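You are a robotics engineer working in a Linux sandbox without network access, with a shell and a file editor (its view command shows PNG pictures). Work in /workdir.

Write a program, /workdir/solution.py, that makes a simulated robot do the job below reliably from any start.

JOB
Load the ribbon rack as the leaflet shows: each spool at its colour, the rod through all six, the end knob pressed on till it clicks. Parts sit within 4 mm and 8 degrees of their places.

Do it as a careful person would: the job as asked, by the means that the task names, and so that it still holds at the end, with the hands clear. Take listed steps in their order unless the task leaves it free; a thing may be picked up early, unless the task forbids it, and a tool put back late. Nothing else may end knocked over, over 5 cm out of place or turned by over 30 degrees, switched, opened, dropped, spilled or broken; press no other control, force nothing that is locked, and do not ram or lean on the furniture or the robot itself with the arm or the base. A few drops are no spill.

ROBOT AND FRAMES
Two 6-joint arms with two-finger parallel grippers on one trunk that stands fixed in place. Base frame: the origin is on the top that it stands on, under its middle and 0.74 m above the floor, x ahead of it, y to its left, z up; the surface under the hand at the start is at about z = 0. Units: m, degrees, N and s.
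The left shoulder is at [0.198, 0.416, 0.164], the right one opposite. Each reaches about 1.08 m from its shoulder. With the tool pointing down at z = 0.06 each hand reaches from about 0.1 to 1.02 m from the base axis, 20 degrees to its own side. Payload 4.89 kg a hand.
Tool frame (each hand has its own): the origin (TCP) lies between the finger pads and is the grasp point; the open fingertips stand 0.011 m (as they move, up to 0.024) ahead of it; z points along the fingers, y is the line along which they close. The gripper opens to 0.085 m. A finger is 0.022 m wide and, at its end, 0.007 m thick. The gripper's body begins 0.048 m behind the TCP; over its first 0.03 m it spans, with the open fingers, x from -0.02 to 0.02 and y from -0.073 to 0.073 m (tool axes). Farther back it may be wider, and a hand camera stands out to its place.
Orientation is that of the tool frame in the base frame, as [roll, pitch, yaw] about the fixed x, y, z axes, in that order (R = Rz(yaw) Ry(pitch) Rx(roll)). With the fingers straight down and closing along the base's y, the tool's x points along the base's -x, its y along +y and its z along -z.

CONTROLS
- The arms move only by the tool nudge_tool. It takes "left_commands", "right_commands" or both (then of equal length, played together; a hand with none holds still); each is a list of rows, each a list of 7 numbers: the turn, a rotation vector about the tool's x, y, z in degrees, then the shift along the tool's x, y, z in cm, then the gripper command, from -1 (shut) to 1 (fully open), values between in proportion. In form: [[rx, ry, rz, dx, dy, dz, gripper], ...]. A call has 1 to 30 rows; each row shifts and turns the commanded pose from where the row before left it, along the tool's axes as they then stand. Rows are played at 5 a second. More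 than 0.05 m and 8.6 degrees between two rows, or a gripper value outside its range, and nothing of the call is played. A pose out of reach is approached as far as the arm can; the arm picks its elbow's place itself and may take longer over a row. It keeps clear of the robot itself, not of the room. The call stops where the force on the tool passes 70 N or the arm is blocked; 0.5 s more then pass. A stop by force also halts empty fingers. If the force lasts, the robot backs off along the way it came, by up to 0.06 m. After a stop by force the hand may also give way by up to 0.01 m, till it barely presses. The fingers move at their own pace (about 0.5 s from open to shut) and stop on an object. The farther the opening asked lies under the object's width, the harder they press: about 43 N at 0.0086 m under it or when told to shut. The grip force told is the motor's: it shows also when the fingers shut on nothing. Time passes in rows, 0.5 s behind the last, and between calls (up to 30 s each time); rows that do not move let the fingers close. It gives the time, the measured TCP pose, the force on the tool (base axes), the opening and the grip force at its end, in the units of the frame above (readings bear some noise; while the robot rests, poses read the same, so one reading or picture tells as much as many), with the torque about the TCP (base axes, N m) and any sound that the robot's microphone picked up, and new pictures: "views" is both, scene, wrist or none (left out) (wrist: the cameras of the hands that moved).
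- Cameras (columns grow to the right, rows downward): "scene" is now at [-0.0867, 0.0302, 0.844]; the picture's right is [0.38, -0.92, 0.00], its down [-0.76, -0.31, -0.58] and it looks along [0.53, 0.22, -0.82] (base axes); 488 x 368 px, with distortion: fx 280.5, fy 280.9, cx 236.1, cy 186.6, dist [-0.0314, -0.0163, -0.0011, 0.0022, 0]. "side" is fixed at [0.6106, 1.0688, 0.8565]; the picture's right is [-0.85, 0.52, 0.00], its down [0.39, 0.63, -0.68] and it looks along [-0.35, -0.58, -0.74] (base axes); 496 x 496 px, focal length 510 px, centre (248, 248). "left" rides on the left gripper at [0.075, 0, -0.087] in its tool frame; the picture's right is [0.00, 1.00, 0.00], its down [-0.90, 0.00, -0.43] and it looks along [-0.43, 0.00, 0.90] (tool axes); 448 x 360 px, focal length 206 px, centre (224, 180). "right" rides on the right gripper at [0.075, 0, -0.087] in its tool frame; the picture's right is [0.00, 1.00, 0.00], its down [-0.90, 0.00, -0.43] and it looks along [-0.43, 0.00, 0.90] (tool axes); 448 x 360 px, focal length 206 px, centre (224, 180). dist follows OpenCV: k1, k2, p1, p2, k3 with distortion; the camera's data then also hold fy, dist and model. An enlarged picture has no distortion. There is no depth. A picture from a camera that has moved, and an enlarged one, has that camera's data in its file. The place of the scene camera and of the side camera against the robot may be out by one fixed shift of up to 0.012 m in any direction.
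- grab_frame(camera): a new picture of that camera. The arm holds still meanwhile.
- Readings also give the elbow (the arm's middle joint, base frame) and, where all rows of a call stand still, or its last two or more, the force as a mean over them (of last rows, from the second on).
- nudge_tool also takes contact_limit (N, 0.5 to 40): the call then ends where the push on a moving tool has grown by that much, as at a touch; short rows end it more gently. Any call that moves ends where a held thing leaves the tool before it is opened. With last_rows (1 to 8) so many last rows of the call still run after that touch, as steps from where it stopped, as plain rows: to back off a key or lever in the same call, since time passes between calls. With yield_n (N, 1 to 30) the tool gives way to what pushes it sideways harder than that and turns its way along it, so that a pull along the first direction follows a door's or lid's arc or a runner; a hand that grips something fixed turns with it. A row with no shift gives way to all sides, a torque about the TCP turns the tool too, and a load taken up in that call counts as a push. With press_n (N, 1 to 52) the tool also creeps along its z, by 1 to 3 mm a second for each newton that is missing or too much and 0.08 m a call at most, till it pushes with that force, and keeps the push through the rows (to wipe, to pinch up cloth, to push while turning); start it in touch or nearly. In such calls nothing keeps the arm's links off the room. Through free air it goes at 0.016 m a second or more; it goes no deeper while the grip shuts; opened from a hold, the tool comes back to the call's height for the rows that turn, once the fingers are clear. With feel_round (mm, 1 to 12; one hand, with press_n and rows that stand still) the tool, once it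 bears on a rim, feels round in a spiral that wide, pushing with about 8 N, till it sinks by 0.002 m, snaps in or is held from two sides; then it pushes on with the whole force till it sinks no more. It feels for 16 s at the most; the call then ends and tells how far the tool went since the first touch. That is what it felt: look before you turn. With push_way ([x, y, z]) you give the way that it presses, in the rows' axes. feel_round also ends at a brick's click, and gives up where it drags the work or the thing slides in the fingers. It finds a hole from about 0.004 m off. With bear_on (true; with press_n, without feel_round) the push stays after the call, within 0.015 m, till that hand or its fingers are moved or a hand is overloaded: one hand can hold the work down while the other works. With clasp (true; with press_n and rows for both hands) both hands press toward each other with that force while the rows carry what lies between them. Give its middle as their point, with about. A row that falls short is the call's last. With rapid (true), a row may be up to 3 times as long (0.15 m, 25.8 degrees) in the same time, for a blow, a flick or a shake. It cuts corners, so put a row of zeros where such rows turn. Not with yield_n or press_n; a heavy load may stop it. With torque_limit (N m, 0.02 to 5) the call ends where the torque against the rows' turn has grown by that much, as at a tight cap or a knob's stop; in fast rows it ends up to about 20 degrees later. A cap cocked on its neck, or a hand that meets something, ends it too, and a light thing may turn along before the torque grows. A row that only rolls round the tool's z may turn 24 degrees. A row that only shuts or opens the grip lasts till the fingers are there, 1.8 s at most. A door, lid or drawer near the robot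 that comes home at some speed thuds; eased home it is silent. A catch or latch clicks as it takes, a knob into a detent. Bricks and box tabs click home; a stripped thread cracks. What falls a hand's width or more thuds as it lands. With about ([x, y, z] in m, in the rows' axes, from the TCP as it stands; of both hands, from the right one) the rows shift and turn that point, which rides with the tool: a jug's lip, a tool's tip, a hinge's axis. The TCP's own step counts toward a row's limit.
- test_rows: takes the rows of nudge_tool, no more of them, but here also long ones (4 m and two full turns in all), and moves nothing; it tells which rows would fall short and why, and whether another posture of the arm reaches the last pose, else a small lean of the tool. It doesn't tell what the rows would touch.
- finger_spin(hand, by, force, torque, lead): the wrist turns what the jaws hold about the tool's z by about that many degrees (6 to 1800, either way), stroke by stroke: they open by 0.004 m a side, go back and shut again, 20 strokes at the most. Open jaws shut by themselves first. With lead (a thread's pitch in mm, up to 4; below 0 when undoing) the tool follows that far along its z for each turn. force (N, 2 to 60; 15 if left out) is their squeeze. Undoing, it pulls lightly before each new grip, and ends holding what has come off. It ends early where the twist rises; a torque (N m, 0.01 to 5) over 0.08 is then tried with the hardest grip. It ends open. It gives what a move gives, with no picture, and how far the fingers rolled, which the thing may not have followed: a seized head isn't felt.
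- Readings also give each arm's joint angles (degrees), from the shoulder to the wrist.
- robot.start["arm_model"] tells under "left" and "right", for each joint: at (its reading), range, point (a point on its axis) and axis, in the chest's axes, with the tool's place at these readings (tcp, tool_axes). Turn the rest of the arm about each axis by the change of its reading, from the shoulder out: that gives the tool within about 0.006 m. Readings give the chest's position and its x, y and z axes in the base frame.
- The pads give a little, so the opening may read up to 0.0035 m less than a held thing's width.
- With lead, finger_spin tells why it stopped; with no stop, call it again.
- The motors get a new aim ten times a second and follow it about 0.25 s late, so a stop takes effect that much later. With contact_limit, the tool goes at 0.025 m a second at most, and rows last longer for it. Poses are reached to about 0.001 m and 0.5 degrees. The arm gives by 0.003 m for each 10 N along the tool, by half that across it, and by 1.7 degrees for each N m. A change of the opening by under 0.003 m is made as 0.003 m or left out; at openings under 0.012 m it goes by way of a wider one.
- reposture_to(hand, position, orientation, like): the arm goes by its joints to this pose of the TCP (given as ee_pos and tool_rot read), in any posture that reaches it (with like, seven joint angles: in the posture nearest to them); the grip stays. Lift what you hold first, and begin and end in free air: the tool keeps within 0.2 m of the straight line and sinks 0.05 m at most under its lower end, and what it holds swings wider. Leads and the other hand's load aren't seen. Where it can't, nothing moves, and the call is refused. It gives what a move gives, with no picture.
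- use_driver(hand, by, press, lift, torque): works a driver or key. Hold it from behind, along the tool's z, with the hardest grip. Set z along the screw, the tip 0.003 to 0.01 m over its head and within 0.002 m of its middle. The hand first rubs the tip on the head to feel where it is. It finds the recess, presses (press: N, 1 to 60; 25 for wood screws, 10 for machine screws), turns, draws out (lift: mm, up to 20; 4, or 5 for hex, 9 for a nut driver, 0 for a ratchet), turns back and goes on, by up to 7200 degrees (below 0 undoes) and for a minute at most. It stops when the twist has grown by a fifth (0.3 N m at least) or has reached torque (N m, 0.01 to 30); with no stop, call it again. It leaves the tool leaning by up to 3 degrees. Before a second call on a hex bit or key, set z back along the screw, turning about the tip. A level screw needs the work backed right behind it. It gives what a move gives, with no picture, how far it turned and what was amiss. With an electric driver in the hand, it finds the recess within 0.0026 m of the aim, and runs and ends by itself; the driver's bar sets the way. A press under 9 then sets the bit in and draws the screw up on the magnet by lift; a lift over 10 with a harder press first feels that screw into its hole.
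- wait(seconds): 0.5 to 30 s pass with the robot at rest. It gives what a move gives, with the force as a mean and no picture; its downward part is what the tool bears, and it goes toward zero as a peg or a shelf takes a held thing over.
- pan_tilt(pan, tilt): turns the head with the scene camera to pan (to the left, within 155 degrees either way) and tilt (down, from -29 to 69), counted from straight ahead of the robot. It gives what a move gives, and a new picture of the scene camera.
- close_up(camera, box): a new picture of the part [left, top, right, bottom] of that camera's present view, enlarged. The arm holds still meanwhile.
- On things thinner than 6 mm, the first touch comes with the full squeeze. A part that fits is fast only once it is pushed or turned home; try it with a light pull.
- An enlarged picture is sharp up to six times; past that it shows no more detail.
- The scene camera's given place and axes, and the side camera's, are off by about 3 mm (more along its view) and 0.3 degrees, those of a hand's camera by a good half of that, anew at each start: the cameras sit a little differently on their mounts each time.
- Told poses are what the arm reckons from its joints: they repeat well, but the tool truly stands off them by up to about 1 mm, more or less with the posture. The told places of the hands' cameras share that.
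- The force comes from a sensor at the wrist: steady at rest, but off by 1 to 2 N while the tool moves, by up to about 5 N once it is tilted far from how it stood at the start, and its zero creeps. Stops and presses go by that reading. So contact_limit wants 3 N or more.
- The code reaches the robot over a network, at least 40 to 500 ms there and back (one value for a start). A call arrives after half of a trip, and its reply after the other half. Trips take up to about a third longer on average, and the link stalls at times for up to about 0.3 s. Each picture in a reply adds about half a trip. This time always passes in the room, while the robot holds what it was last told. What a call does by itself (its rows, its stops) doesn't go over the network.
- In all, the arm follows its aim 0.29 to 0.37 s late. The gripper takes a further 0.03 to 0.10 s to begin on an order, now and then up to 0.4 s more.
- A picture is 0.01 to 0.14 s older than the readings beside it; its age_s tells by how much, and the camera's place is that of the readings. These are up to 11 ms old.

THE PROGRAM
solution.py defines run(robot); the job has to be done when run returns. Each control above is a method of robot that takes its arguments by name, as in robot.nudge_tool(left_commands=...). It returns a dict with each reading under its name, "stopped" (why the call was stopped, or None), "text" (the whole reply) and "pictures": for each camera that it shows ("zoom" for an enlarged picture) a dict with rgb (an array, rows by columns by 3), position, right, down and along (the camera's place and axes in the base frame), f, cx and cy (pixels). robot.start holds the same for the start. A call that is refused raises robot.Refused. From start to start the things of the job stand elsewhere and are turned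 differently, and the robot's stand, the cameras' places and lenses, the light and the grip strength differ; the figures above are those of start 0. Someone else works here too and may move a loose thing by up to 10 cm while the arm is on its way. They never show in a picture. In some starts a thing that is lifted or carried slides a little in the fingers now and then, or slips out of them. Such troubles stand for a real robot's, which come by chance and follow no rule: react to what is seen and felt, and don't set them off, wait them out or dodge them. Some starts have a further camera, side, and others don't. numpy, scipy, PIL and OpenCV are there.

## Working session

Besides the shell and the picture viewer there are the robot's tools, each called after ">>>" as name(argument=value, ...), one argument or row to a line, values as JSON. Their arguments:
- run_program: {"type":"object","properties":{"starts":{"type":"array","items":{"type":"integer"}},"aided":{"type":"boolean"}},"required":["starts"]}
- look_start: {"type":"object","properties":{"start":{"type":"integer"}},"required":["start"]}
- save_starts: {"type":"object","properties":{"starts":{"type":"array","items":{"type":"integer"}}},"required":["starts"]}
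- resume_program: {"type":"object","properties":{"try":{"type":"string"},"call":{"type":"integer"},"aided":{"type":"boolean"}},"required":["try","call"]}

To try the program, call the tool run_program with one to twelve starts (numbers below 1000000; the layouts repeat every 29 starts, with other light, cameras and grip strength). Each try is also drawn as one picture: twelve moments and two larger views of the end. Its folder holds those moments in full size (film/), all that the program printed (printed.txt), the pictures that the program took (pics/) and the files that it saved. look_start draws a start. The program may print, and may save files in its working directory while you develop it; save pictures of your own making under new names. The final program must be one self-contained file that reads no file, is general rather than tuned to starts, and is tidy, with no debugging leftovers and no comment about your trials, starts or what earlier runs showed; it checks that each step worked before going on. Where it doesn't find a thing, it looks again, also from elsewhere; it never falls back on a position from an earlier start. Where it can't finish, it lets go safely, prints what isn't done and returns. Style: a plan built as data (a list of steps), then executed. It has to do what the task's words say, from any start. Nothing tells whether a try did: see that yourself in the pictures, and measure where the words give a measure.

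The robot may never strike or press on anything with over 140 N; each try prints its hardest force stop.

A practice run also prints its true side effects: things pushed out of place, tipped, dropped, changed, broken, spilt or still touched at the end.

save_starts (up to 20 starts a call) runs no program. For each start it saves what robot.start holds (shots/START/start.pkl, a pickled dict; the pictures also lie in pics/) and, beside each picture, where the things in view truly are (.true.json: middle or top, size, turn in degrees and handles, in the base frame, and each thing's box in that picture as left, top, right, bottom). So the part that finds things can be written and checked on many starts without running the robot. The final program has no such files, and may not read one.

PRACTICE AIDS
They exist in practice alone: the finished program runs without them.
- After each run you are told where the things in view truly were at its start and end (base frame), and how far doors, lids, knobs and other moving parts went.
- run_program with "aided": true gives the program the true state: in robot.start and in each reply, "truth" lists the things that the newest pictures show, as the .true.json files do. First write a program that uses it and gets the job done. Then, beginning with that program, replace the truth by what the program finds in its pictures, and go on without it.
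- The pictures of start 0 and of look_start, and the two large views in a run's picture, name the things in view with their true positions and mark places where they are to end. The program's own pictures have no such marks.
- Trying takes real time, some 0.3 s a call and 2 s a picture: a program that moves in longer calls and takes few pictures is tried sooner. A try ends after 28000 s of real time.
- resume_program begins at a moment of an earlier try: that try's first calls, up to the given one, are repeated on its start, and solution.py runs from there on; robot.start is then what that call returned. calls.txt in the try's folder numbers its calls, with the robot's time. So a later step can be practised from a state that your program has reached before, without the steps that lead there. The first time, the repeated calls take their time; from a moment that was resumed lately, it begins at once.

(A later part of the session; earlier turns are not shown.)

>>> run_program(
  starts=[1001,2050,3107,4213,5333,6471,7529,8641,9777,10859,11939,13001],
)

```text
start 1001: the program ran to its end; ended at 665 s after 326 calls; force stops 0; side effects: none; picture: runs/041_start1001/film.png
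truly, at the start (base frame, m): ribbon rack middle [0.363, 0.376, 0.04], turned 149.0 degrees; red ribbon spool middle [0.239, -0.014, 0.022], turned 124.0 degrees; orange ribbon spool middle [0.385, 0.528, 0.022], turned 157.0 degrees; yellow ribbon spool middle [0.195, 0.183, 0.019], turned 105.0 degrees; green ribbon spool middle [0.26, 0.646, 0.022], turned -95.0 degrees; blue ribbon spool middle [0.426, 0.717, 0.022], turned 92.0 degrees; purple ribbon spool middle [0.284, 0.561, 0.022], turned -90.0 degrees; spool rod middle [0.453, 0.139, 0.03], turned -180.0 degrees; rod end knob middle [0.447, 0.523, 0.02], turned 175.0 degrees; storage label middle [0.267, 0.825, 0.075], turned -90.0 degrees; rod rest middle [0.452, 0.142, 0.02], turned -90.0 degrees; label feeder middle [0.293, 0.825, 0.038], turned -90.0 degrees; washing soda box middle [0.317, 0.965, 0.018], turned 3.0 degrees; liner box middle [0.317, 1.05, 0.02], turned -2.0 degrees; carton leaflet middle [0.516, 1.14, 0.133], turned -90.0 degrees; ribbon rack leaflet middle [0.625, 0.343, 0.142], turned -90.0 degrees
truly, at the end (base frame, m): ribbon rack middle [0.374, 0.327, 0.04], turned -102.0 degrees; red ribbon spool middle [0.396, 0.405, 0.051], turned 168.0 degrees; orange ribbon spool middle [0.39, 0.374, 0.051], turned 168.0 degrees; yellow ribbon spool middle [0.383, 0.343, 0.051], turned 168.0 degrees; green ribbon spool middle [0.376, 0.312, 0.051], turned 168.0 degrees; blue ribbon spool middle [0.37, 0.281, 0.051], turned -12.0 degrees; purple ribbon spool middle [0.363, 0.249, 0.051], turned 168.0 degrees; spool rod middle [0.379, 0.322, 0.053], turned 168.0 degrees; rod end knob middle [0.404, 0.442, 0.053], turned -12.0 degrees; ribbon rack leaflet middle [0.625, 0.343, 0.142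], turned -90.0 degrees; grey work board middle [0.466, 0.342, 0.005], turned -90.0 degrees; polishing cloth middle [0.285, -0.185, 0.019], its own corners [[0.326, -0.287, 0.002], [0.292, -0.167, 0.001], [0.291, -0.086, 0.001], [0.172, -0.256, 0.001]], 35% lying open; rod rest middle [0.453, 0.142, 0.02], turned -89.0 degrees
The rack is loaded and the knob has clicked.

start 2050: the program ran to its end; ended at 672 s after 320 calls; force stops 0; side effects: none; picture: runs/041_start2050/film.png
truly, at the start (base frame, m): ribbon rack middle [0.333, 0.407, 0.04], turned -113.0 degrees; red ribbon spool middle [0.237, -0.021, 0.022], turned -55.0 degrees; orange ribbon spool middle [0.376, 0.579, 0.022], turned -90.0 degrees; yellow ribbon spool middle [0.259, 0.193, 0.022], turned 40.0 degrees; green ribbon spool middle [0.238, 0.666, 0.022], turned -150.0 degrees; blue ribbon spool middle [0.427, 0.733, 0.022], turned 134.0 degrees; purple ribbon spool middle [0.286, 0.579, 0.022], turned -90.0 degrees; spool rod middle [0.45, 0.156, 0.03], turned 180.0 degrees; rod end knob middle [0.475, 0.55, 0.02], turned -61.0 degrees; storage label middle [0.267, 0.825, 0.075], turned -90.0 degrees; rod rest middle [0.449, 0.158, 0.02], turned -90.0 degrees; label feeder middle [0.293, 0.825, 0.038], turned -90.0 degrees; washing soda box middle [0.317, 0.965, 0.018], turned 3.0 degrees; liner box middle [0.317, 1.05, 0.02], turned -2.0 degrees; ribbon rack leaflet middle [0.624, 0.357, 0.142], turned -90.0 degrees; polishing cloth middle [0.285, -0.185, 0.019], its own corners [[0.326, -0.287, 0.002], [0.292, -0.167, 0.001], [0.291, -0.086, 0.001], [0.172, -0.256, 0.001]], 35% lying open
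truly, at the end (base frame, m): ribbon rack middle [0.354, 0.38, 0.04], turned -91.0 degrees; red ribbon spool middle [0.36, 0.461, 0.051], turned -1.0 degrees; orange ribbon spool middle [0.36, 0.429, 0.051], turned -1.0 degrees; yellow ribbon spool middle [0.36, 0.397, 0.051], turned 179.0 degrees; green ribbon spool middle [0.36, 0.365, 0.051], turned -1.0 degrees; blue ribbon spool middle [0.359, 0.333, 0.051], turned 179.0 degrees; purple ribbon spool middle [0.359, 0.3, 0.051], turned 179.0 degrees; spool rod middle [0.36, 0.376, 0.053], turned 179.0 degrees; rod end knob middle [0.361, 0.499, 0.053], turned 180.0 degrees; ribbon rack leaflet middle [0.624, 0.357, 0.142], turned -90.0 degrees; grey work board middle [0.465, 0.358, 0.005], turned -90.0 degrees; polishing cloth middle [0.285, -0.185, 0.019], its own corners [[0.326, -0.287, 0.002], [0.292, -0.167, 0.001], [0.291, -0.086, 0.001], [0.172, -0.256, 0.001]], 35% lying open; rod rest middle [0.449, 0.158, 0.02], turned -90.0 degrees
The rack is loaded and the knob has clicked.

start 3107: the program ran to its end; ended at 627 s after 346 calls; force stops 0; side effects: none; picture: runs/041_start3107/film.png
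truly, at the start (base frame, m): ribbon rack middle [0.347, 0.374, 0.04], turned -25.0 degrees; red ribbon spool middle [0.311, -0.047, 0.022], turned 4.0 degrees; orange ribbon spool middle [0.375, 0.552, 0.022], turned -4.0 degrees; yellow ribbon spool middle [0.218, 0.068, 0.022], turned 83.0 degrees; green ribbon spool middle [0.251, 0.704, 0.022], turned 150.0 degrees; blue ribbon spool middle [0.416, 0.693, 0.022], turned 150.0 degrees; purple ribbon spool middle [0.264, 0.557, 0.022], turned -113.0 degrees; spool rod middle [0.458, 0.138, 0.03], turned 180.0 degrees; rod end knob middle [0.47, 0.54, 0.02], turned -159.0 degrees; storage label middle [0.267, 0.825, 0.075], turned -90.0 degrees; rod rest middle [0.457, 0.14, 0.02], turned -90.0 degrees; label feeder middle [0.293, 0.825, 0.038], turned -90.0 degrees; washing soda box middle [0.317, 0.965, 0.018], turned 3.0 degrees; liner box middle [0.317, 1.05, 0.02], turned -2.0 degrees; ribbon rack leaflet middle [0.631, 0.34, 0.142], turned -90.0 degrees; grey work board middle [0.472, 0.34, 0.005], turned -90.0 degrees
truly, at the end (base frame, m): ribbon rack middle [0.378, 0.363, 0.04], turned -90.0 degrees; red ribbon spool middle [0.384, 0.444, 0.051], turned 0.0 degrees; orange ribbon spool middle [0.384, 0.411, 0.051], turned 0.0 degrees; yellow ribbon spool middle [0.384, 0.38, 0.051], turned 180.0 degrees; green ribbon spool middle [0.384, 0.348, 0.051], turned 180.0 degrees; blue ribbon spool middle [0.384, 0.316, 0.051], turned 180.0 degrees; purple ribbon spool middle [0.383, 0.284, 0.051], turned 179.0 degrees; spool rod middle [0.384, 0.359, 0.053], turned 180.0 degrees; rod end knob middle [0.385, 0.481, 0.053], turned 0.0 degrees; ribbon rack leaflet middle [0.631, 0.34, 0.142], turned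 -90.0 degrees; grey work board middle [0.472, 0.34, 0.005], turned -90.0 degrees; polishing cloth middle [0.285, -0.185, 0.019], its own corners [[0.326, -0.287, 0.002], [0.292, -0.167, 0.001], [0.291, -0.086, 0.001], [0.172, -0.256, 0.001]], 35% lying open; rod rest middle [0.457, 0.14, 0.02], turned -90.0 degrees
Could not check the right camera: the views of the rack do not agree.
The rack is loaded and the knob has clicked.

start 4213: the program ran to its end; ended at 567 s after 329 calls; force stops 0; side effects: none; picture: runs/041_start4213/film.png
truly, at the start (base frame, m): ribbon rack middle [0.353, 0.394, 0.04], turned 170.0 degrees; red ribbon spool middle [0.196, 0.074, 0.019], turned -41.0 degrees; orange ribbon spool middle [0.382, 0.56, 0.022], turned -90.0 degrees; yellow ribbon spool middle [0.29, 0.097, 0.022], turned -111.0 degrees; green ribbon spool middle [0.292, 0.706, 0.022], turned -111.0 degrees; blue ribbon spool middle [0.435, 0.718, 0.022], turned 9.0 degrees; purple ribbon spool middle [0.269, 0.531, 0.022], turned 150.0 degrees; spool rod middle [0.458, 0.138, 0.03], turned 180.0 degrees; rod end knob middle [0.466, 0.521, 0.02], turned 41.0 degrees; storage label middle [0.267, 0.825, 0.075], turned -90.0 degrees; rod rest middle [0.457, 0.14, 0.02], turned -90.0 degrees; label feeder middle [0.293, 0.825, 0.038], turned -90.0 degrees; washing soda box middle [0.317, 0.965, 0.018], turned 3.0 degrees; liner box middle [0.317, 1.05, 0.02], turned -2.0 degrees; ribbon rack leaflet middle [0.631, 0.34, 0.142], turned -90.0 degrees; grey work board middle [0.472, 0.34, 0.005], turned -90.0 degrees
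truly, at the end (base frame, m): ribbon rack middle [0.377, 0.373, 0.04], turned -90.0 degrees; red ribbon spool middle [0.384, 0.454, 0.051], turned 0.0 degrees; orange ribbon spool middle [0.384, 0.422, 0.051], turned 180.0 degrees; yellow ribbon spool middle [0.384, 0.39, 0.051], turned 0.0 degrees; green ribbon spool middle [0.383, 0.356, 0.051], turned 180.0 degrees; blue ribbon spool middle [0.383, 0.326, 0.051], turned 0.0 degrees; purple ribbon spool middle [0.383, 0.294, 0.051], turned 0.0 degrees; spool rod middle [0.384, 0.368, 0.053], turned 180.0 degrees; rod end knob middle [0.384, 0.491, 0.053], turned 180.0 degrees; ribbon rack leaflet middle [0.631, 0.34, 0.142], turned -90.0 degrees; grey work board middle [0.472, 0.34, 0.005], turned -90.0 degrees; polishing cloth middle [0.285, -0.185, 0.019], its own corners [[0.326, -0.287, 0.002], [0.292, -0.167, 0.001], [0.291, -0.086, 0.001], [0.172, -0.256, 0.001]], 35% lying open; rod rest middle [0.457, 0.14, 0.02], turned -90.0 degrees
The rack is loaded and the knob has clicked.

start 5333: the program ran to its end; ended at 1408 s after 650 calls; force stops 0; side effects: none; picture: runs/041_start5333/film.png
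truly, at the start (base frame, m): ribbon rack middle [0.335, 0.359, 0.04], turned -91.0 degrees; red ribbon spool middle [0.289, 0.076, 0.022], turned -140.0 degrees; orange ribbon spool middle [0.364, 0.529, 0.022], turned -69.0 degrees; yellow ribbon spool middle [0.293, 0.183, 0.022], turned 163.0 degrees; green ribbon spool middle [0.216, 0.664, 0.022], turned -121.0 degrees; blue ribbon spool middle [0.379, 0.658, 0.022], turned -91.0 degrees; purple ribbon spool middle [0.253, 0.577, 0.022], turned 166.0 degrees; spool rod middle [0.441, 0.134, 0.03], turned 179.0 degrees; rod end knob middle [0.435, 0.586, 0.02], turned 112.0 degrees; rod rest middle [0.44, 0.136, 0.02], turned -91.0 degrees; storage label middle [0.267, 0.825, 0.075], turned -90.0 degrees; ribbon rack leaflet middle [0.619, 0.332, 0.142], turned -91.0 degrees; label feeder middle [0.293, 0.825, 0.038], turned -90.0 degrees; washing soda box middle [0.317, 0.965, 0.018], turned 3.0 degrees; grey work board middle [0.46, 0.336, 0.005], turned -91.0 degrees; liner box middle [0.317, 1.05, 0.02], turned -2.0 degrees
truly, at the end (base frame, m): ribbon rack middle [0.335, 0.365, 0.04], turned -91.0 degrees; red ribbon spool middle [0.343, 0.446, 0.051], turned -1.0 degrees; orange ribbon spool middle [0.342, 0.414, 0.051], turned 179.0 degrees; yellow ribbon spool middle [0.342, 0.382, 0.051], turned -1.0 degrees; green ribbon spool middle [0.341, 0.35, 0.051], turned 179.0 degrees; blue ribbon spool middle [0.34, 0.318, 0.051], turned 178.0 degrees; purple ribbon spool middle [0.339, 0.286, 0.051], turned -1.0 degrees; spool rod middle [0.341, 0.361, 0.053], turned 178.0 degrees; rod end knob middle [0.305, 0.503, 0.02], turned 116.0 degrees; ribbon rack leaflet middle [0.619, 0.332, 0.142],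 turned -91.0 degrees; grey work board middle [0.46, 0.336, 0.005], turned -91.0 degrees; rod rest middle [0.44, 0.136, 0.02], turned -91.0 degrees; polishing cloth middle [0.285, -0.185, 0.019], its own corners [[0.326, -0.287, 0.002], [0.292, -0.167, 0.001], [0.291, -0.086, 0.001], [0.172, -0.256, 0.001]], 35% lying open
Could not put the red spool at its dot: the left fingers shut to 0 mm, not to 56 mm.
Could not put the purple spool at its dot: the purple spool has slipped out of the fingers.
Could not press the knob on at the red end: the knob has slipped out of the fingers.
Could not press the knob on at the red end: the knob does not stay in place.
Could not press the knob on at the red end: the knob does not go onto the rod.
Could not press the knob on at the red end: the knob does not stay in place.
Could not press the knob on at the red end: the knob has slipped out of the fingers.
Could not press the knob on at the red end: no hand has room to stand the knob on its rim.
Could not press the knob on at the red end: no hand has room to stand the knob on its rim.
Could not press the knob on at the red end: no hand has room to stand the knob on its rim.
Not done: the knob has not clicked onto the rod.

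start 6471: the program ran to its end; ended at 593 s after 325 calls; force stops 0; side effects: none; picture: runs/041_start6471/film.png
truly, at the start (base frame, m): ribbon rack middle [0.347, 0.374, 0.04], turned -25.0 degrees; red ribbon spool middle [0.311, -0.047, 0.022], turned 4.0 degrees; orange ribbon spool middle [0.375, 0.552, 0.022], turned -4.0 degrees; yellow ribbon spool middle [0.218, 0.068, 0.022], turned 83.0 degrees; green ribbon spool middle [0.251, 0.704, 0.022], turned 150.0 degrees; blue ribbon spool middle [0.416, 0.693, 0.022], turned 150.0 degrees; purple ribbon spool middle [0.264, 0.557, 0.022], turned -113.0 degrees; spool rod middle [0.458, 0.138, 0.03], turned 180.0 degrees; rod end knob middle [0.47, 0.54, 0.02], turned -159.0 degrees; rod rest middle [0.457, 0.14, 0.02], turned -90.0 degrees; grey work board middle [0.472, 0.34, 0.005], turned -90.0 degrees; ribbon rack leaflet middle [0.631, 0.34, 0.142], turned -90.0 degrees; polishing cloth middle [0.285, -0.185, 0.019], its own corners [[0.326, -0.287, 0.002], [0.292, -0.167, 0.001], [0.291, -0.086, 0.001], [0.172, -0.256, 0.001]], 35% lying open; storage label middle [0.267, 0.825, 0.075], turned -90.0 degrees; label feeder middle [0.293, 0.825, 0.038], turned -90.0 degrees
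truly, at the end (base frame, m): ribbon rack middle [0.363, 0.354, 0.04], turned -90.0 degrees; red ribbon spool middle [0.369, 0.435, 0.051], turned 0.0 degrees; orange ribbon spool middle [0.369, 0.402, 0.051], turned 0.0 degrees; yellow ribbon spool middle [0.369, 0.37, 0.051], turned -180.0 degrees; green ribbon spool middle [0.369, 0.338, 0.051], turned -180.0 degrees; blue ribbon spool middle [0.369, 0.306, 0.051], turned -180.0 degrees; purple ribbon spool middle [0.369, 0.274, 0.051], turned -180.0 degrees; spool rod middle [0.369, 0.349, 0.053], turned -180.0 degrees; rod end knob middle [0.368, 0.472, 0.053], turned 0.0 degrees; ribbon rack leaflet middle [0.631, 0.34, 0.142], turned -90.0 degrees; grey work board middle [0.472, 0.34, 0.005], turned -90.0 degrees; polishing cloth middle [0.285, -0.185, 0.019], its own corners [[0.326, -0.287, 0.002], [0.292, -0.167, 0.001], [0.291, -0.086, 0.001], [0.172, -0.256, 0.001]], 35% lying open; rod rest middle [0.457, 0.14, 0.02], turned -90.0 degrees
The rack is loaded and the knob has clicked.

start 7529: the program ran to its end; ended at 630 s after 361 calls; force stops 1, the hardest at 115 N; side effects: none; picture: runs/041_start7529/film.png
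truly, at the start (base frame, m): ribbon rack middle [0.276, 0.374, 0.04], turned 2.0 degrees; red ribbon spool middle [0.208, 0.017, 0.022], turned -111.0 degrees; orange ribbon spool middle [0.372, 0.472, 0.022], turned 85.0 degrees; yellow ribbon spool middle [0.21, 0.222, 0.022], turned -48.0 degrees; green ribbon spool middle [0.217, 0.653, 0.022], turned -87.0 degrees; blue ribbon spool middle [0.33, 0.68, 0.022], turned -51.0 degrees; purple ribbon spool middle [0.226, 0.471, 0.022], turned 104.0 degrees; spool rod middle [0.407, 0.139, 0.03], turned -177.0 degrees; rod end knob middle [0.383, 0.598, 0.02], turned 12.0 degrees; storage label middle [0.267, 0.825, 0.075], turned -90.0 degrees; label feeder middle [0.293, 0.825, 0.038], turned -90.0 degrees; washing soda box middle [0.317, 0.965, 0.018], turned 3.0 degrees; rod rest middle [0.406, 0.141, 0.02], turned -87.0 degrees; liner box middle [0.317, 1.05, 0.02], turned -2.0 degrees; polishing cloth middle [0.285, -0.185, 0.019], its own corners [[0.326, -0.287, 0.002], [0.292, -0.167, 0.001], [0.291, -0.086, 0.001], [0.172, -0.256, 0.001]], 35% lying open; ribbon rack leaflet middle [0.57, 0.349, 0.142], turned -87.0 degrees
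truly, at the end (base frame, m): ribbon rack middle [0.335, 0.314, 0.04], turned -99.0 degrees; red ribbon spool middle [0.354, 0.393, 0.051], turned -9.0 degrees; orange ribbon spool middle [0.349, 0.361, 0.051], turned 171.0 degrees; yellow ribbon spool middle [0.344, 0.329, 0.051], turned 171.0 degrees; green ribbon spool middle [0.339, 0.298, 0.051], turned 171.0 degrees; blue ribbon spool middle [0.334, 0.267, 0.051], turned 171.0 degrees; purple ribbon spool middle [0.329, 0.235, 0.051], turned -9.0 degrees; spool rod middle [0.34, 0.309, 0.053], turned 171.0 degrees; rod end knob middle [0.36, 0.43, 0.053], turned 171.0 degrees; ribbon rack leaflet middle [0.57, 0.349, 0.142], turned -87.0 degrees; grey work board middle [0.412, 0.342, 0.005], turned -87.0 degrees; rod rest middle [0.407, 0.141, 0.02], turned -87.0 degrees; polishing cloth middle [0.285, -0.185, 0.019], its own corners [[0.326, -0.287, 0.002], [0.292, -0.167, 0.001], [0.291, -0.086, 0.001], [0.172, -0.256, 0.001]], 35% lying open
Could not put the purple spool at its dot: the left hand fell short of its aim.
The rack is loaded and the knob has clicked.

start 8641: the program ran to its end; ended at 686 s after 327 calls; force stops 0; side effects: none; picture: runs/041_start8641/film.png
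truly, at the start (base frame, m): ribbon rack middle [0.32, 0.34, 0.04], turned -89.0 degrees; red ribbon spool middle [0.311, 0.038, 0.022], turned -138.0 degrees; orange ribbon spool middle [0.345, 0.5, 0.022], turned -97.0 degrees; yellow ribbon spool middle [0.226, 0.213, 0.022], turned 120.0 degrees; green ribbon spool middle [0.277, 0.61, 0.022], turned -79.0 degrees; blue ribbon spool middle [0.383, 0.621, 0.022], turned 176.0 degrees; purple ribbon spool middle [0.211, 0.465, 0.022], turned -53.0 degrees; spool rod middle [0.436, 0.119, 0.03], turned -179.0 degrees; rod end knob middle [0.428, 0.448, 0.02], turned -166.0 degrees; rod rest middle [0.435, 0.122, 0.02], turned -89.0 degrees; storage label middle [0.267, 0.825, 0.075], turned -90.0 degrees; ribbon rack leaflet middle [0.605, 0.324, 0.142], turned -89.0 degrees; label feeder middle [0.293, 0.825, 0.038], turned -90.0 degrees; washing soda box middle [0.317, 0.965, 0.018], turned 3.0 degrees; grey work board middle [0.447, 0.322, 0.005], turned -89.0 degrees; liner box middle [0.317, 1.05, 0.02], turned -2.0 degrees
truly, at the end (base frame, m): ribbon rack middle [0.339, 0.326, 0.04], turned -89.0 degrees; red ribbon spool middle [0.343, 0.406, 0.051], turned 1.0 degrees; orange ribbon spool middle [0.344, 0.374, 0.051], turned 1.0 degrees; yellow ribbon spool middle [0.345, 0.342, 0.051], turned 1.0 degrees; green ribbon spool middle [0.345, 0.31, 0.051], turned -179.0 degrees; blue ribbon spool middle [0.346, 0.278, 0.051], turned 1.0 degrees; purple ribbon spool middle [0.346, 0.246, 0.051], turned -179.0 degrees; spool rod middle [0.345, 0.321, 0.053], turned -179.0 degrees; rod end knob middle [0.343, 0.444, 0.053], turned 1.0 degrees; ribbon rack leaflet middle [0.605, 0.324, 0.142], turned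 -89.0 degrees; grey work board middle [0.447, 0.322, 0.005], turned -89.0 degrees; polishing cloth middle [0.285, -0.185, 0.019], its own corners [[0.326, -0.287, 0.002], [0.292, -0.167, 0.001], [0.291, -0.086, 0.001], [0.172, -0.256, 0.001]], 35% lying open; rod rest middle [0.435, 0.122, 0.02], turned -89.0 degrees
The rack is loaded and the knob has clicked.

start 9777: the program ran to its end; ended at 600 s after 324 calls; force stops 0; side effects: none; picture: runs/041_start9777/film.png
truly, at the start (base frame, m): ribbon rack middle [0.347, 0.374, 0.04], turned -25.0 degrees; red ribbon spool middle [0.311, -0.047, 0.022], turned 4.0 degrees; orange ribbon spool middle [0.375, 0.552, 0.022], turned -4.0 degrees; yellow ribbon spool middle [0.218, 0.068, 0.022], turned 83.0 degrees; green ribbon spool middle [0.251, 0.704, 0.022], turned 150.0 degrees; blue ribbon spool middle [0.416, 0.693, 0.022], turned 150.0 degrees; purple ribbon spool middle [0.264, 0.557, 0.022], turned -113.0 degrees; spool rod middle [0.458, 0.138, 0.03], turned 180.0 degrees; rod end knob middle [0.47, 0.54, 0.02], turned -159.0 degrees; storage label middle [0.267, 0.825, 0.075], turned -90.0 degrees; label feeder middle [0.293, 0.825, 0.038], turned -90.0 degrees; washing soda box middle [0.317, 0.965, 0.018], turned 3.0 degrees; rod rest middle [0.457, 0.14, 0.02], turned -90.0 degrees; liner box middle [0.317, 1.05, 0.02], turned -2.0 degrees; ribbon rack leaflet middle [0.631, 0.34, 0.142], turned -90.0 degrees; polishing cloth middle [0.285, -0.185, 0.019], its own corners [[0.326, -0.287, 0.002], [0.292, -0.167, 0.001], [0.291, -0.086, 0.001], [0.172, -0.256, 0.001]], 35% lying open
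truly, at the end (base frame, m): ribbon rack middle [0.358, 0.344, 0.04], turned -91.0 degrees; red ribbon spool middle [0.365, 0.425, 0.051], turned 0.0 degrees; orange ribbon spool middle [0.365, 0.393, 0.051], turned 0.0 degrees; yellow ribbon spool middle [0.364, 0.361, 0.051], turned 180.0 degrees; green ribbon spool middle [0.364, 0.33, 0.051], turned 179.0 degrees; blue ribbon spool middle [0.364, 0.298, 0.051], turned 179.0 degrees; purple ribbon spool middle [0.363, 0.266, 0.051], turned 179.0 degrees; spool rod middle [0.364, 0.34, 0.053], turned 179.0 degrees; rod end knob middle [0.365, 0.463, 0.053], turned -1.0 degrees; ribbon rack leaflet middle [0.631, 0.34, 0.142], turned -90.0 degrees; grey work board middle [0.472, 0.34, 0.005], turned -90.0 degrees; polishing cloth middle [0.285, -0.185, 0.019], its own corners [[0.326, -0.287, 0.002], [0.292, -0.167, 0.001], [0.291, -0.086, 0.001], [0.172, -0.256, 0.001]], 35% lying open; rod rest middle [0.458, 0.14, 0.02], turned -90.0 degrees
The rack is loaded and the knob has clicked.

start 10859: the program ran to its end; ended at 580 s after 322 calls; force stops 0; side effects: none; picture: runs/041_start10859/film.png
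truly, at the start (base frame, m): ribbon rack middle [0.388, 0.419, 0.04], turned 29.0 degrees; red ribbon spool middle [0.307, -0.006, 0.022], turned -146.0 degrees; orange ribbon spool middle [0.382, 0.56, 0.022], turned -90.0 degrees; yellow ribbon spool middle [0.321, 0.083, 0.022], turned -115.0 degrees; green ribbon spool middle [0.204, 0.638, 0.02], turned -123.0 degrees; blue ribbon spool middle [0.385, 0.692, 0.022], turned 71.0 degrees; purple ribbon spool middle [0.292, 0.56, 0.022], turned -90.0 degrees; spool rod middle [0.458, 0.138, 0.03], turned 180.0 degrees; rod end knob middle [0.491, 0.571, 0.02], turned 90.0 degrees; rod rest middle [0.457, 0.14, 0.02], turned -90.0 degrees; grey work board middle [0.472, 0.34, 0.005], turned -90.0 degrees; ribbon rack leaflet middle [0.631, 0.34, 0.142], turned -90.0 degrees; storage label middle [0.267, 0.825, 0.075], turned -90.0 degrees; polishing cloth middle [0.285, -0.185, 0.019], its own corners [[0.326, -0.287, 0.002], [0.292, -0.167, 0.001], [0.291, -0.086, 0.001], [0.172, -0.256, 0.001]], 35% lying open; label feeder middle [0.293, 0.825, 0.038], turned -90.0 degrees
truly, at the end (base frame, m): ribbon rack middle [0.366, 0.359, 0.04], turned -90.0 degrees; red ribbon spool middle [0.372, 0.44, 0.051], turned 180.0 degrees; orange ribbon spool middle [0.372, 0.408, 0.051], turned 0.0 degrees; yellow ribbon spool middle [0.372, 0.376, 0.051], turned 0.0 degrees; green ribbon spool middle [0.372, 0.344, 0.051], turned 180.0 degrees; blue ribbon spool middle [0.372, 0.312, 0.051], turned 0.0 degrees; purple ribbon spool middle [0.372, 0.279, 0.051], turned 180.0 degrees; spool rod middle [0.372, 0.355, 0.053], turned 180.0 degrees; rod end knob middle [0.372, 0.478, 0.053], turned 180.0 degrees; ribbon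 rack leaflet middle [0.631, 0.34, 0.142], turned -90.0 degrees; grey work board middle [0.472, 0.34, 0.005], turned -90.0 degrees; polishing cloth middle [0.285, -0.185, 0.019], its own corners [[0.326, -0.287, 0.002], [0.292, -0.167, 0.001], [0.291, -0.086, 0.001], [0.172, -0.256, 0.001]], 35% lying open; rod rest middle [0.457, 0.14, 0.02], turned -90.0 degrees
The rack is loaded and the knob has clicked.

start 11939: the program ran to its end; ended at 630 s after 319 calls; force stops 0; side effects: none; picture: runs/041_start11939/film.png
truly, at the start (base frame, m): ribbon rack middle [0.332, 0.407, 0.04], turned -113.0 degrees; red ribbon spool middle [0.237, -0.021, 0.022], turned -55.0 degrees; orange ribbon spool middle [0.376, 0.579, 0.022], turned -90.0 degrees; yellow ribbon spool middle [0.259, 0.193, 0.022], turned 40.0 degrees; green ribbon spool middle [0.237, 0.666, 0.022], turned -150.0 degrees; blue ribbon spool middle [0.427, 0.733, 0.022], turned 134.0 degrees; purple ribbon spool middle [0.286, 0.579, 0.022], turned -90.0 degrees; spool rod middle [0.449, 0.156, 0.03], turned 180.0 degrees; rod end knob middle [0.475, 0.55, 0.02], turned -61.0 degrees; grey work board middle [0.465, 0.358, 0.005], turned -90.0 degrees; rod rest middle [0.449, 0.158, 0.02], turned -90.0 degrees; ribbon rack leaflet middle [0.623, 0.357, 0.142], turned -90.0 degrees; storage label middle [0.267, 0.825, 0.075], turned -90.0 degrees; label feeder middle [0.293, 0.825, 0.038], turned -90.0 degrees; polishing cloth middle [0.285, -0.185, 0.019], its own corners [[0.327, -0.287, 0.002], [0.292, -0.167, 0.001], [0.291, -0.086, 0.001], [0.172, -0.256, 0.001]], 35% lying open
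truly, at the end (base frame, m): ribbon rack middle [0.36, 0.38, 0.04], turned -91.0 degrees; red ribbon spool middle [0.367, 0.46, 0.051], turned -1.0 degrees; orange ribbon spool middle [0.367, 0.427, 0.051], turned -1.0 degrees; yellow ribbon spool middle [0.366, 0.396, 0.051], turned 179.0 degrees; green ribbon spool middle [0.365, 0.363, 0.051], turned -1.0 degrees; blue ribbon spool middle [0.365, 0.332, 0.051], turned 179.0 degrees; purple ribbon spool middle [0.364, 0.3, 0.051], turned 179.0 degrees; spool rod middle [0.366, 0.375, 0.053], turned 179.0 degrees; rod end knob middle [0.368, 0.497, 0.053], turned 179.0 degrees; ribbon rack leaflet middle [0.623, 0.357, 0.142], turned -90.0 degrees; grey work board middle [0.465, 0.358, 0.005], turned -90.0 degrees; polishing cloth middle [0.285, -0.185, 0.019], its own corners [[0.327, -0.287, 0.002], [0.292, -0.167, 0.001], [0.291, -0.086, 0.001], [0.172, -0.256, 0.001]], 35% lying open; rod rest middle [0.449, 0.158, 0.02], turned -90.0 degrees
The rack is loaded and the knob has clicked.

start 13001: the program ran to its end; ended at 683 s after 372 calls; force stops 0; side effects: none; picture: runs/041_start13001/film.png
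truly, at the start (base frame, m): ribbon rack middle [0.317, 0.326, 0.04], turned -81.0 degrees; red ribbon spool middle [0.202, 0.049, 0.022], turned -116.0 degrees; orange ribbon spool middle [0.367, 0.534, 0.022], turned -89.0 degrees; yellow ribbon spool middle [0.281, 0.103, 0.022], turned -89.0 degrees; green ribbon spool middle [0.199, 0.632, 0.022], turned 116.0 degrees; blue ribbon spool middle [0.38, 0.607, 0.022], turned -95.0 degrees; purple ribbon spool middle [0.211, 0.438, 0.022], turned -2.0 degrees; spool rod middle [0.447, 0.112, 0.03], turned -179.0 degrees; rod end knob middle [0.453, 0.577, 0.02], turned 95.0 degrees; rod rest middle [0.446, 0.115, 0.02], turned -89.0 degrees; grey work board middle [0.459, 0.315, 0.005], turned -89.0 degrees; storage label middle [0.267, 0.825, 0.075], turned -90.0 degrees; ribbon rack leaflet middle [0.617, 0.316, 0.142], turned -89.0 degrees; polishing cloth middle [0.285, -0.185, 0.019], its own corners [[0.326, -0.287, 0.002], [0.292, -0.167, 0.001], [0.291, -0.086, 0.001], [0.172, -0.256, 0.001]], 35% lying open; label feeder middle [0.293, 0.825, 0.038], turned -90.0 degrees
truly, at the end (base frame, m): ribbon rack middle [0.352, 0.331, 0.04], turned -90.0 degrees; red ribbon spool middle [0.357, 0.411, 0.051], turned 1.0 degrees; orange ribbon spool middle [0.357, 0.379, 0.051], turned -179.0 degrees; yellow ribbon spool middle [0.358, 0.346, 0.051], turned 1.0 degrees; green ribbon spool middle [0.358, 0.315, 0.051], turned 0.0 degrees; blue ribbon spool middle [0.358, 0.282, 0.051], turned -179.0 degrees; purple ribbon spool middle [0.358, 0.25, 0.051], turned -179.0 degrees; spool rod middle [0.358, 0.326, 0.053], turned -180.0 degrees; rod end knob middle [0.357, 0.449, 0.053], turned 0.0 degrees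; ribbon rack leaflet middle [0.617, 0.316, 0.142], turned -89.0 degrees; grey work board middle [0.459, 0.315, 0.005], turned -89.0 degrees; rod rest middle [0.447, 0.114, 0.02], turned -89.0 degrees; polishing cloth middle [0.285, -0.185, 0.019], its own corners [[0.326, -0.287, 0.002], [0.292, -0.167, 0.001], [0.291, -0.086, 0.001], [0.172, -0.256, 0.001]], 35% lying open
Could not put the red spool at its dot: the rack is not where it was.
The rack is loaded and the knob has clicked.
```

```bash
cd /workdir && grep -n "wait" runs/041_start5333/calls.txt | tr '\n' ';'; echo; grep -n "wait" runs/041_start7529/calls.txt | tr '\n' ';'; echo; sed -n 260,413p src/i_job.py
```

```text
49:49 121.3 s wait;232:232 517.6 s wait;337:337 746.5 s wait;376:376 825.2 s wait;450:450 975.3 s wait;520:520 1134.3 s wait;562:562 1231.7 s wait;592:592 1294.9 s wait;619:619 1346.8 s wait;646:646 1398.7 s wait;
223:223 397.7 s wait;
        wood = solids_of("rest", table.pose("rest")) + solids_of("rack", rack)

        def dislike(camera):
            sight = unit(shaft - camera)
            behind = as_balls(line(shaft + 0.01 * sight, shaft + 0.08 * sight, 8).reshape(-1, 3))
            return 3 * np.abs(sight @ axis(rod)).mean() + 2 * (room_around(behind, wood) < 0.012)

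        pictures = [self.look(np.vstack([shaft, key_points("rack", rack)[2:]]), 0.22, hands=["left"], other_stays=True,
                              dislike=dislike, yaws=range(0, 360, 15), leans=leans)
                    for leans in ((0, 12), (-25, -35, 50, 60))]
        self.refit_rack(pictures, 4)
        rod, found, _ = fit(pictures, lambda _: [("wood", 1, rod_end(0.13)), ("wood", 1, rod_end(0.02))], rod,
                            (5 * MM, 3 * MM, 8 * MM, 0.7, 3, 0), 0.012, frame(place(rod), axis(rod), UP)[:3, :3])
        if np.mean(found) < 0.5:
            raise Trouble("the rod does not lie in the fingers as it was taken")
        body.hold("right", "rod", inverse(tool) @ rod)

    def brace_rack(self):
        """Set the left fingers behind the red plate, on both sides of its hole, unless they are there."""
        rack = self.table.pose("rack")
        brace, clear = (moved(self.planner.brace(rack), -gap * rack[:3, 0]) for gap in (1.5 * MM, 9.5 * MM))
        if distance(self.body.aim["left"], brace) > 8 * MM:
            self.body.set_opening("left", OPENING["rod"])
            self.travel("left", raised(clear, Planner.HOVER), [clear], other_stays=True)
            self.approach("left", clear)
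            self.body.feel("left", brace, self.TOUCH, 2 * MM)

    def unbrace_rack(self):
        self.body.slide("left", moved(self.body.aim["left"], -8 * MM * self.table.pose("rack")[:3, 0]), 4 * MM)
        self.rise("left", Planner.HOVER)

    def push_rod(self):
        """Take the rod by its head and push it on, held level, until the head lies on the purple plate."""
        body, table = self.body, self.table
        if table.rod_out() < 2.5 * MM:
            return
        self.brace_rack()
        self.review_rod(other_stays=True)
        rack, grip = table.pose("rack"), self.planner.head_grip(table.pose("rod"))
        body.set_opening("right", OPENING["knob"])
        self.travel("right", raised(grip, 0.05), [grip], other_stays=True)
        self.approach("right", grip)
        self.settle("right", grip, 0.6 * MM)
        self.shut("right", "knob")
        inward = -rack[:3, 0]
        home, aim = (moved(pose, table.rod_out() * inward) for pose in (body.pose("right"), body.aim["right"]))
        for aside, drop in ((0, 0.5), (0, 1.5), (0, -1), (1, 0.5), (-1, 0.5), (0, 2.5)):
            goal = moved(aim, rack[:3, :3] @ [-4 * MM, aside * MM, -drop * MM])
            body.feel("right", goal, 12.0)
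            out = self.way_to("right", home, inward)
            table.fitted["rod"] = ROD_HOME @ shift(z=-max(out, 0))
            if out < 1.5 * MM:
                break
            body.slide("right", moved(goal, -(out + 0.012) * inward), 5 * MM)
        body.set_opening("right", OPENING["knob"])
        self.unbrace_rack()
        self.rise("right", Planner.HOVER)
        self.review_rod()
        if table.rod_out() > 2.5 * MM:
            raise Trouble("the rod's head does not lie on the purple plate")

    # The knob.

    def fit_knob(self):
        """Press the knob onto the rod's tip, with the right fingers behind the rod's head, until it clicks."""
        body, table = self.body, self.table
        if "knob" in table.fitted:
            return
        self.refit_rack([self.look(key_points("rack", table.pose("rack"))[:4], 0.24, hands=["left"])])
        self.inspect("knob")
        self.pick_up("knob", self.planner.knob_grips)
        self.back_rod()
        body.clicked = False
        if not any(self.offer_knob(drop) for drop in (0, 1.5 * MM, -1.5 * MM)):
            raise Trouble("the knob does not go onto the rod")
        self.squeeze(self.HELD_PRESS)
        self.release("left", WIDTH["knob"] + 8 * MM)
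        if not body.clicked:
            self.push_knob()
        if not body.clicked:
            raise Trouble("the knob does not click")
        table.fitted["knob"] = KNOB_HOME
        body.expect_free("left", body.play({hand: straight(body.aim[hand], self.way_out.pop(hand)) for hand in HANDS}))
        for hand in HANDS:
            self.rise(hand, Planner.HOVER)

    def back_rod(self):
        """Set the shut right fingers behind the rod's head."""
        body, table = self.body, self.table
        rack, end = table.pose("rack"), place(ROD_HOME)[0] + ROD_LENGTH
        behind = self.planner.backstop(rack, end + 0.012)
        body.set_opening("right", 0.0)
        self.travel("right", raised(behind, Planner.HOVER), [behind])
        self.approach("right", behind)
        self.way_out["right"] = behind
        body.feel("right", self.planner.backstop(rack, end + 0.5 * MM), self.TOUCH, 2 * MM)

    def offer_knob(self, drop):
        """Slide the knob onto the rod's tip, this much under the hole's middle. Returns whether it went on."""
        body, table = self.body, self.table
        if "left" in self.way_out:
            body.slide("left", self.way_out.pop("left"), 5 * MM)
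        knob = raised(table.pose("rack") @ KNOB_HOME, -drop)
        far = with_part_at(knob @ shift(z=-0.03), body.held["left"][1])
        self.travel("left", raised(far, 0.03), [far], other_stays=True)
        self.refit_knob("left")
        held = body.held["left"][1]
        far, near, home = (with_part_at(knob @ shift(z=-gap), held) for gap in (0.03, 0.018, 0))
        self.approach("left", far)
        self.way_out["left"] = far
        self.approach("left", near)
        self.settle("left", near, 0.4 * MM, place(held))
        body.feel("left", moved(body.aim["left"], place(home) - place(near)), 4.0, 2 * MM)
        return self.way_to("left", home, axis(knob)) < 7 * MM

    def squeeze(self, most):
        """Move the hands toward each other until the knob clicks or they press so hard; ease off where they stand."""
        body, along = self.body, self.table.pose("rack")[:3, 0]
        aims, poses, unloaded = dict(body.aim), {hand: body.pose(hand) for hand in HANDS}, body.force("left")
        steps = {"left": 1.2 * MM * along, "right": -0.8 * MM * along}
        for _ in range(25):
            stopped = body.play({hand: [moved(body.aim[hand], steps[hand])] for hand in HANDS})
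            if body.clicked or stopped or (unloaded - body.force("left")) @ along > most:
                break
        else:
            raise Trouble("the hands find nothing to press on")
        eased = {hand: moved(aims[hand], -self.way_to(hand, poses[hand], along) * along) for hand in HANDS}
        body.play({hand: straight(body.aim[hand], eased[hand], 3 * MM) for hand in HANDS})

    def push_knob(self):
        """Press the knob, which hangs on the rod's tip, home with the corners of the shut left fingers."""
        body, knob = self.body, self.table.pose("rack") @ KNOB_HOME
        lean = angle_between(axis(body.aim["left"]), axis(knob))
        behind, home = (with_part_at(knob, inverse(leaning_grip(KNOB_HALF, 0.0, lean, WIDTH["knob"] + gap)))
                        for gap in (8 * MM, 0))
        self.way_out["left"] = behind
        body.slide("left", behind, 8 * MM)
        body.set_opening("left", 0.0)
        self.settle("left", behind)
        body.feel("left", moved(body.aim["left"], place(home) - place(behind)), 4.0, 2 * MM)
        self.squeeze(self.MOST_PRESS)

    def check_knob(self):
        """See that the knob sits on the rod, against the red plate."""
        table = self.table
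        rack = table.pose("rack")
        picture = self.look(np.vstack([key_points("knob", rack @ KNOB_HOME), key_points("rack", rack)[:4]]), 0.22,
                            dislike=above(apply(rack, [-PLATE_OUTER - 0.02, -0.03, 0])))
        self.refit_rack([picture])
        rack = table.pose("rack")
        knob = find_on_axis("knob", [picture], [rack @ KNOB_HOME], rack)
        if knob is None or distance(knob, rack @ KNOB_HOME) > 4 * MM:
            table.fitted.pop("knob")
            raise Trouble("the knob does not sit against the red plate")
```

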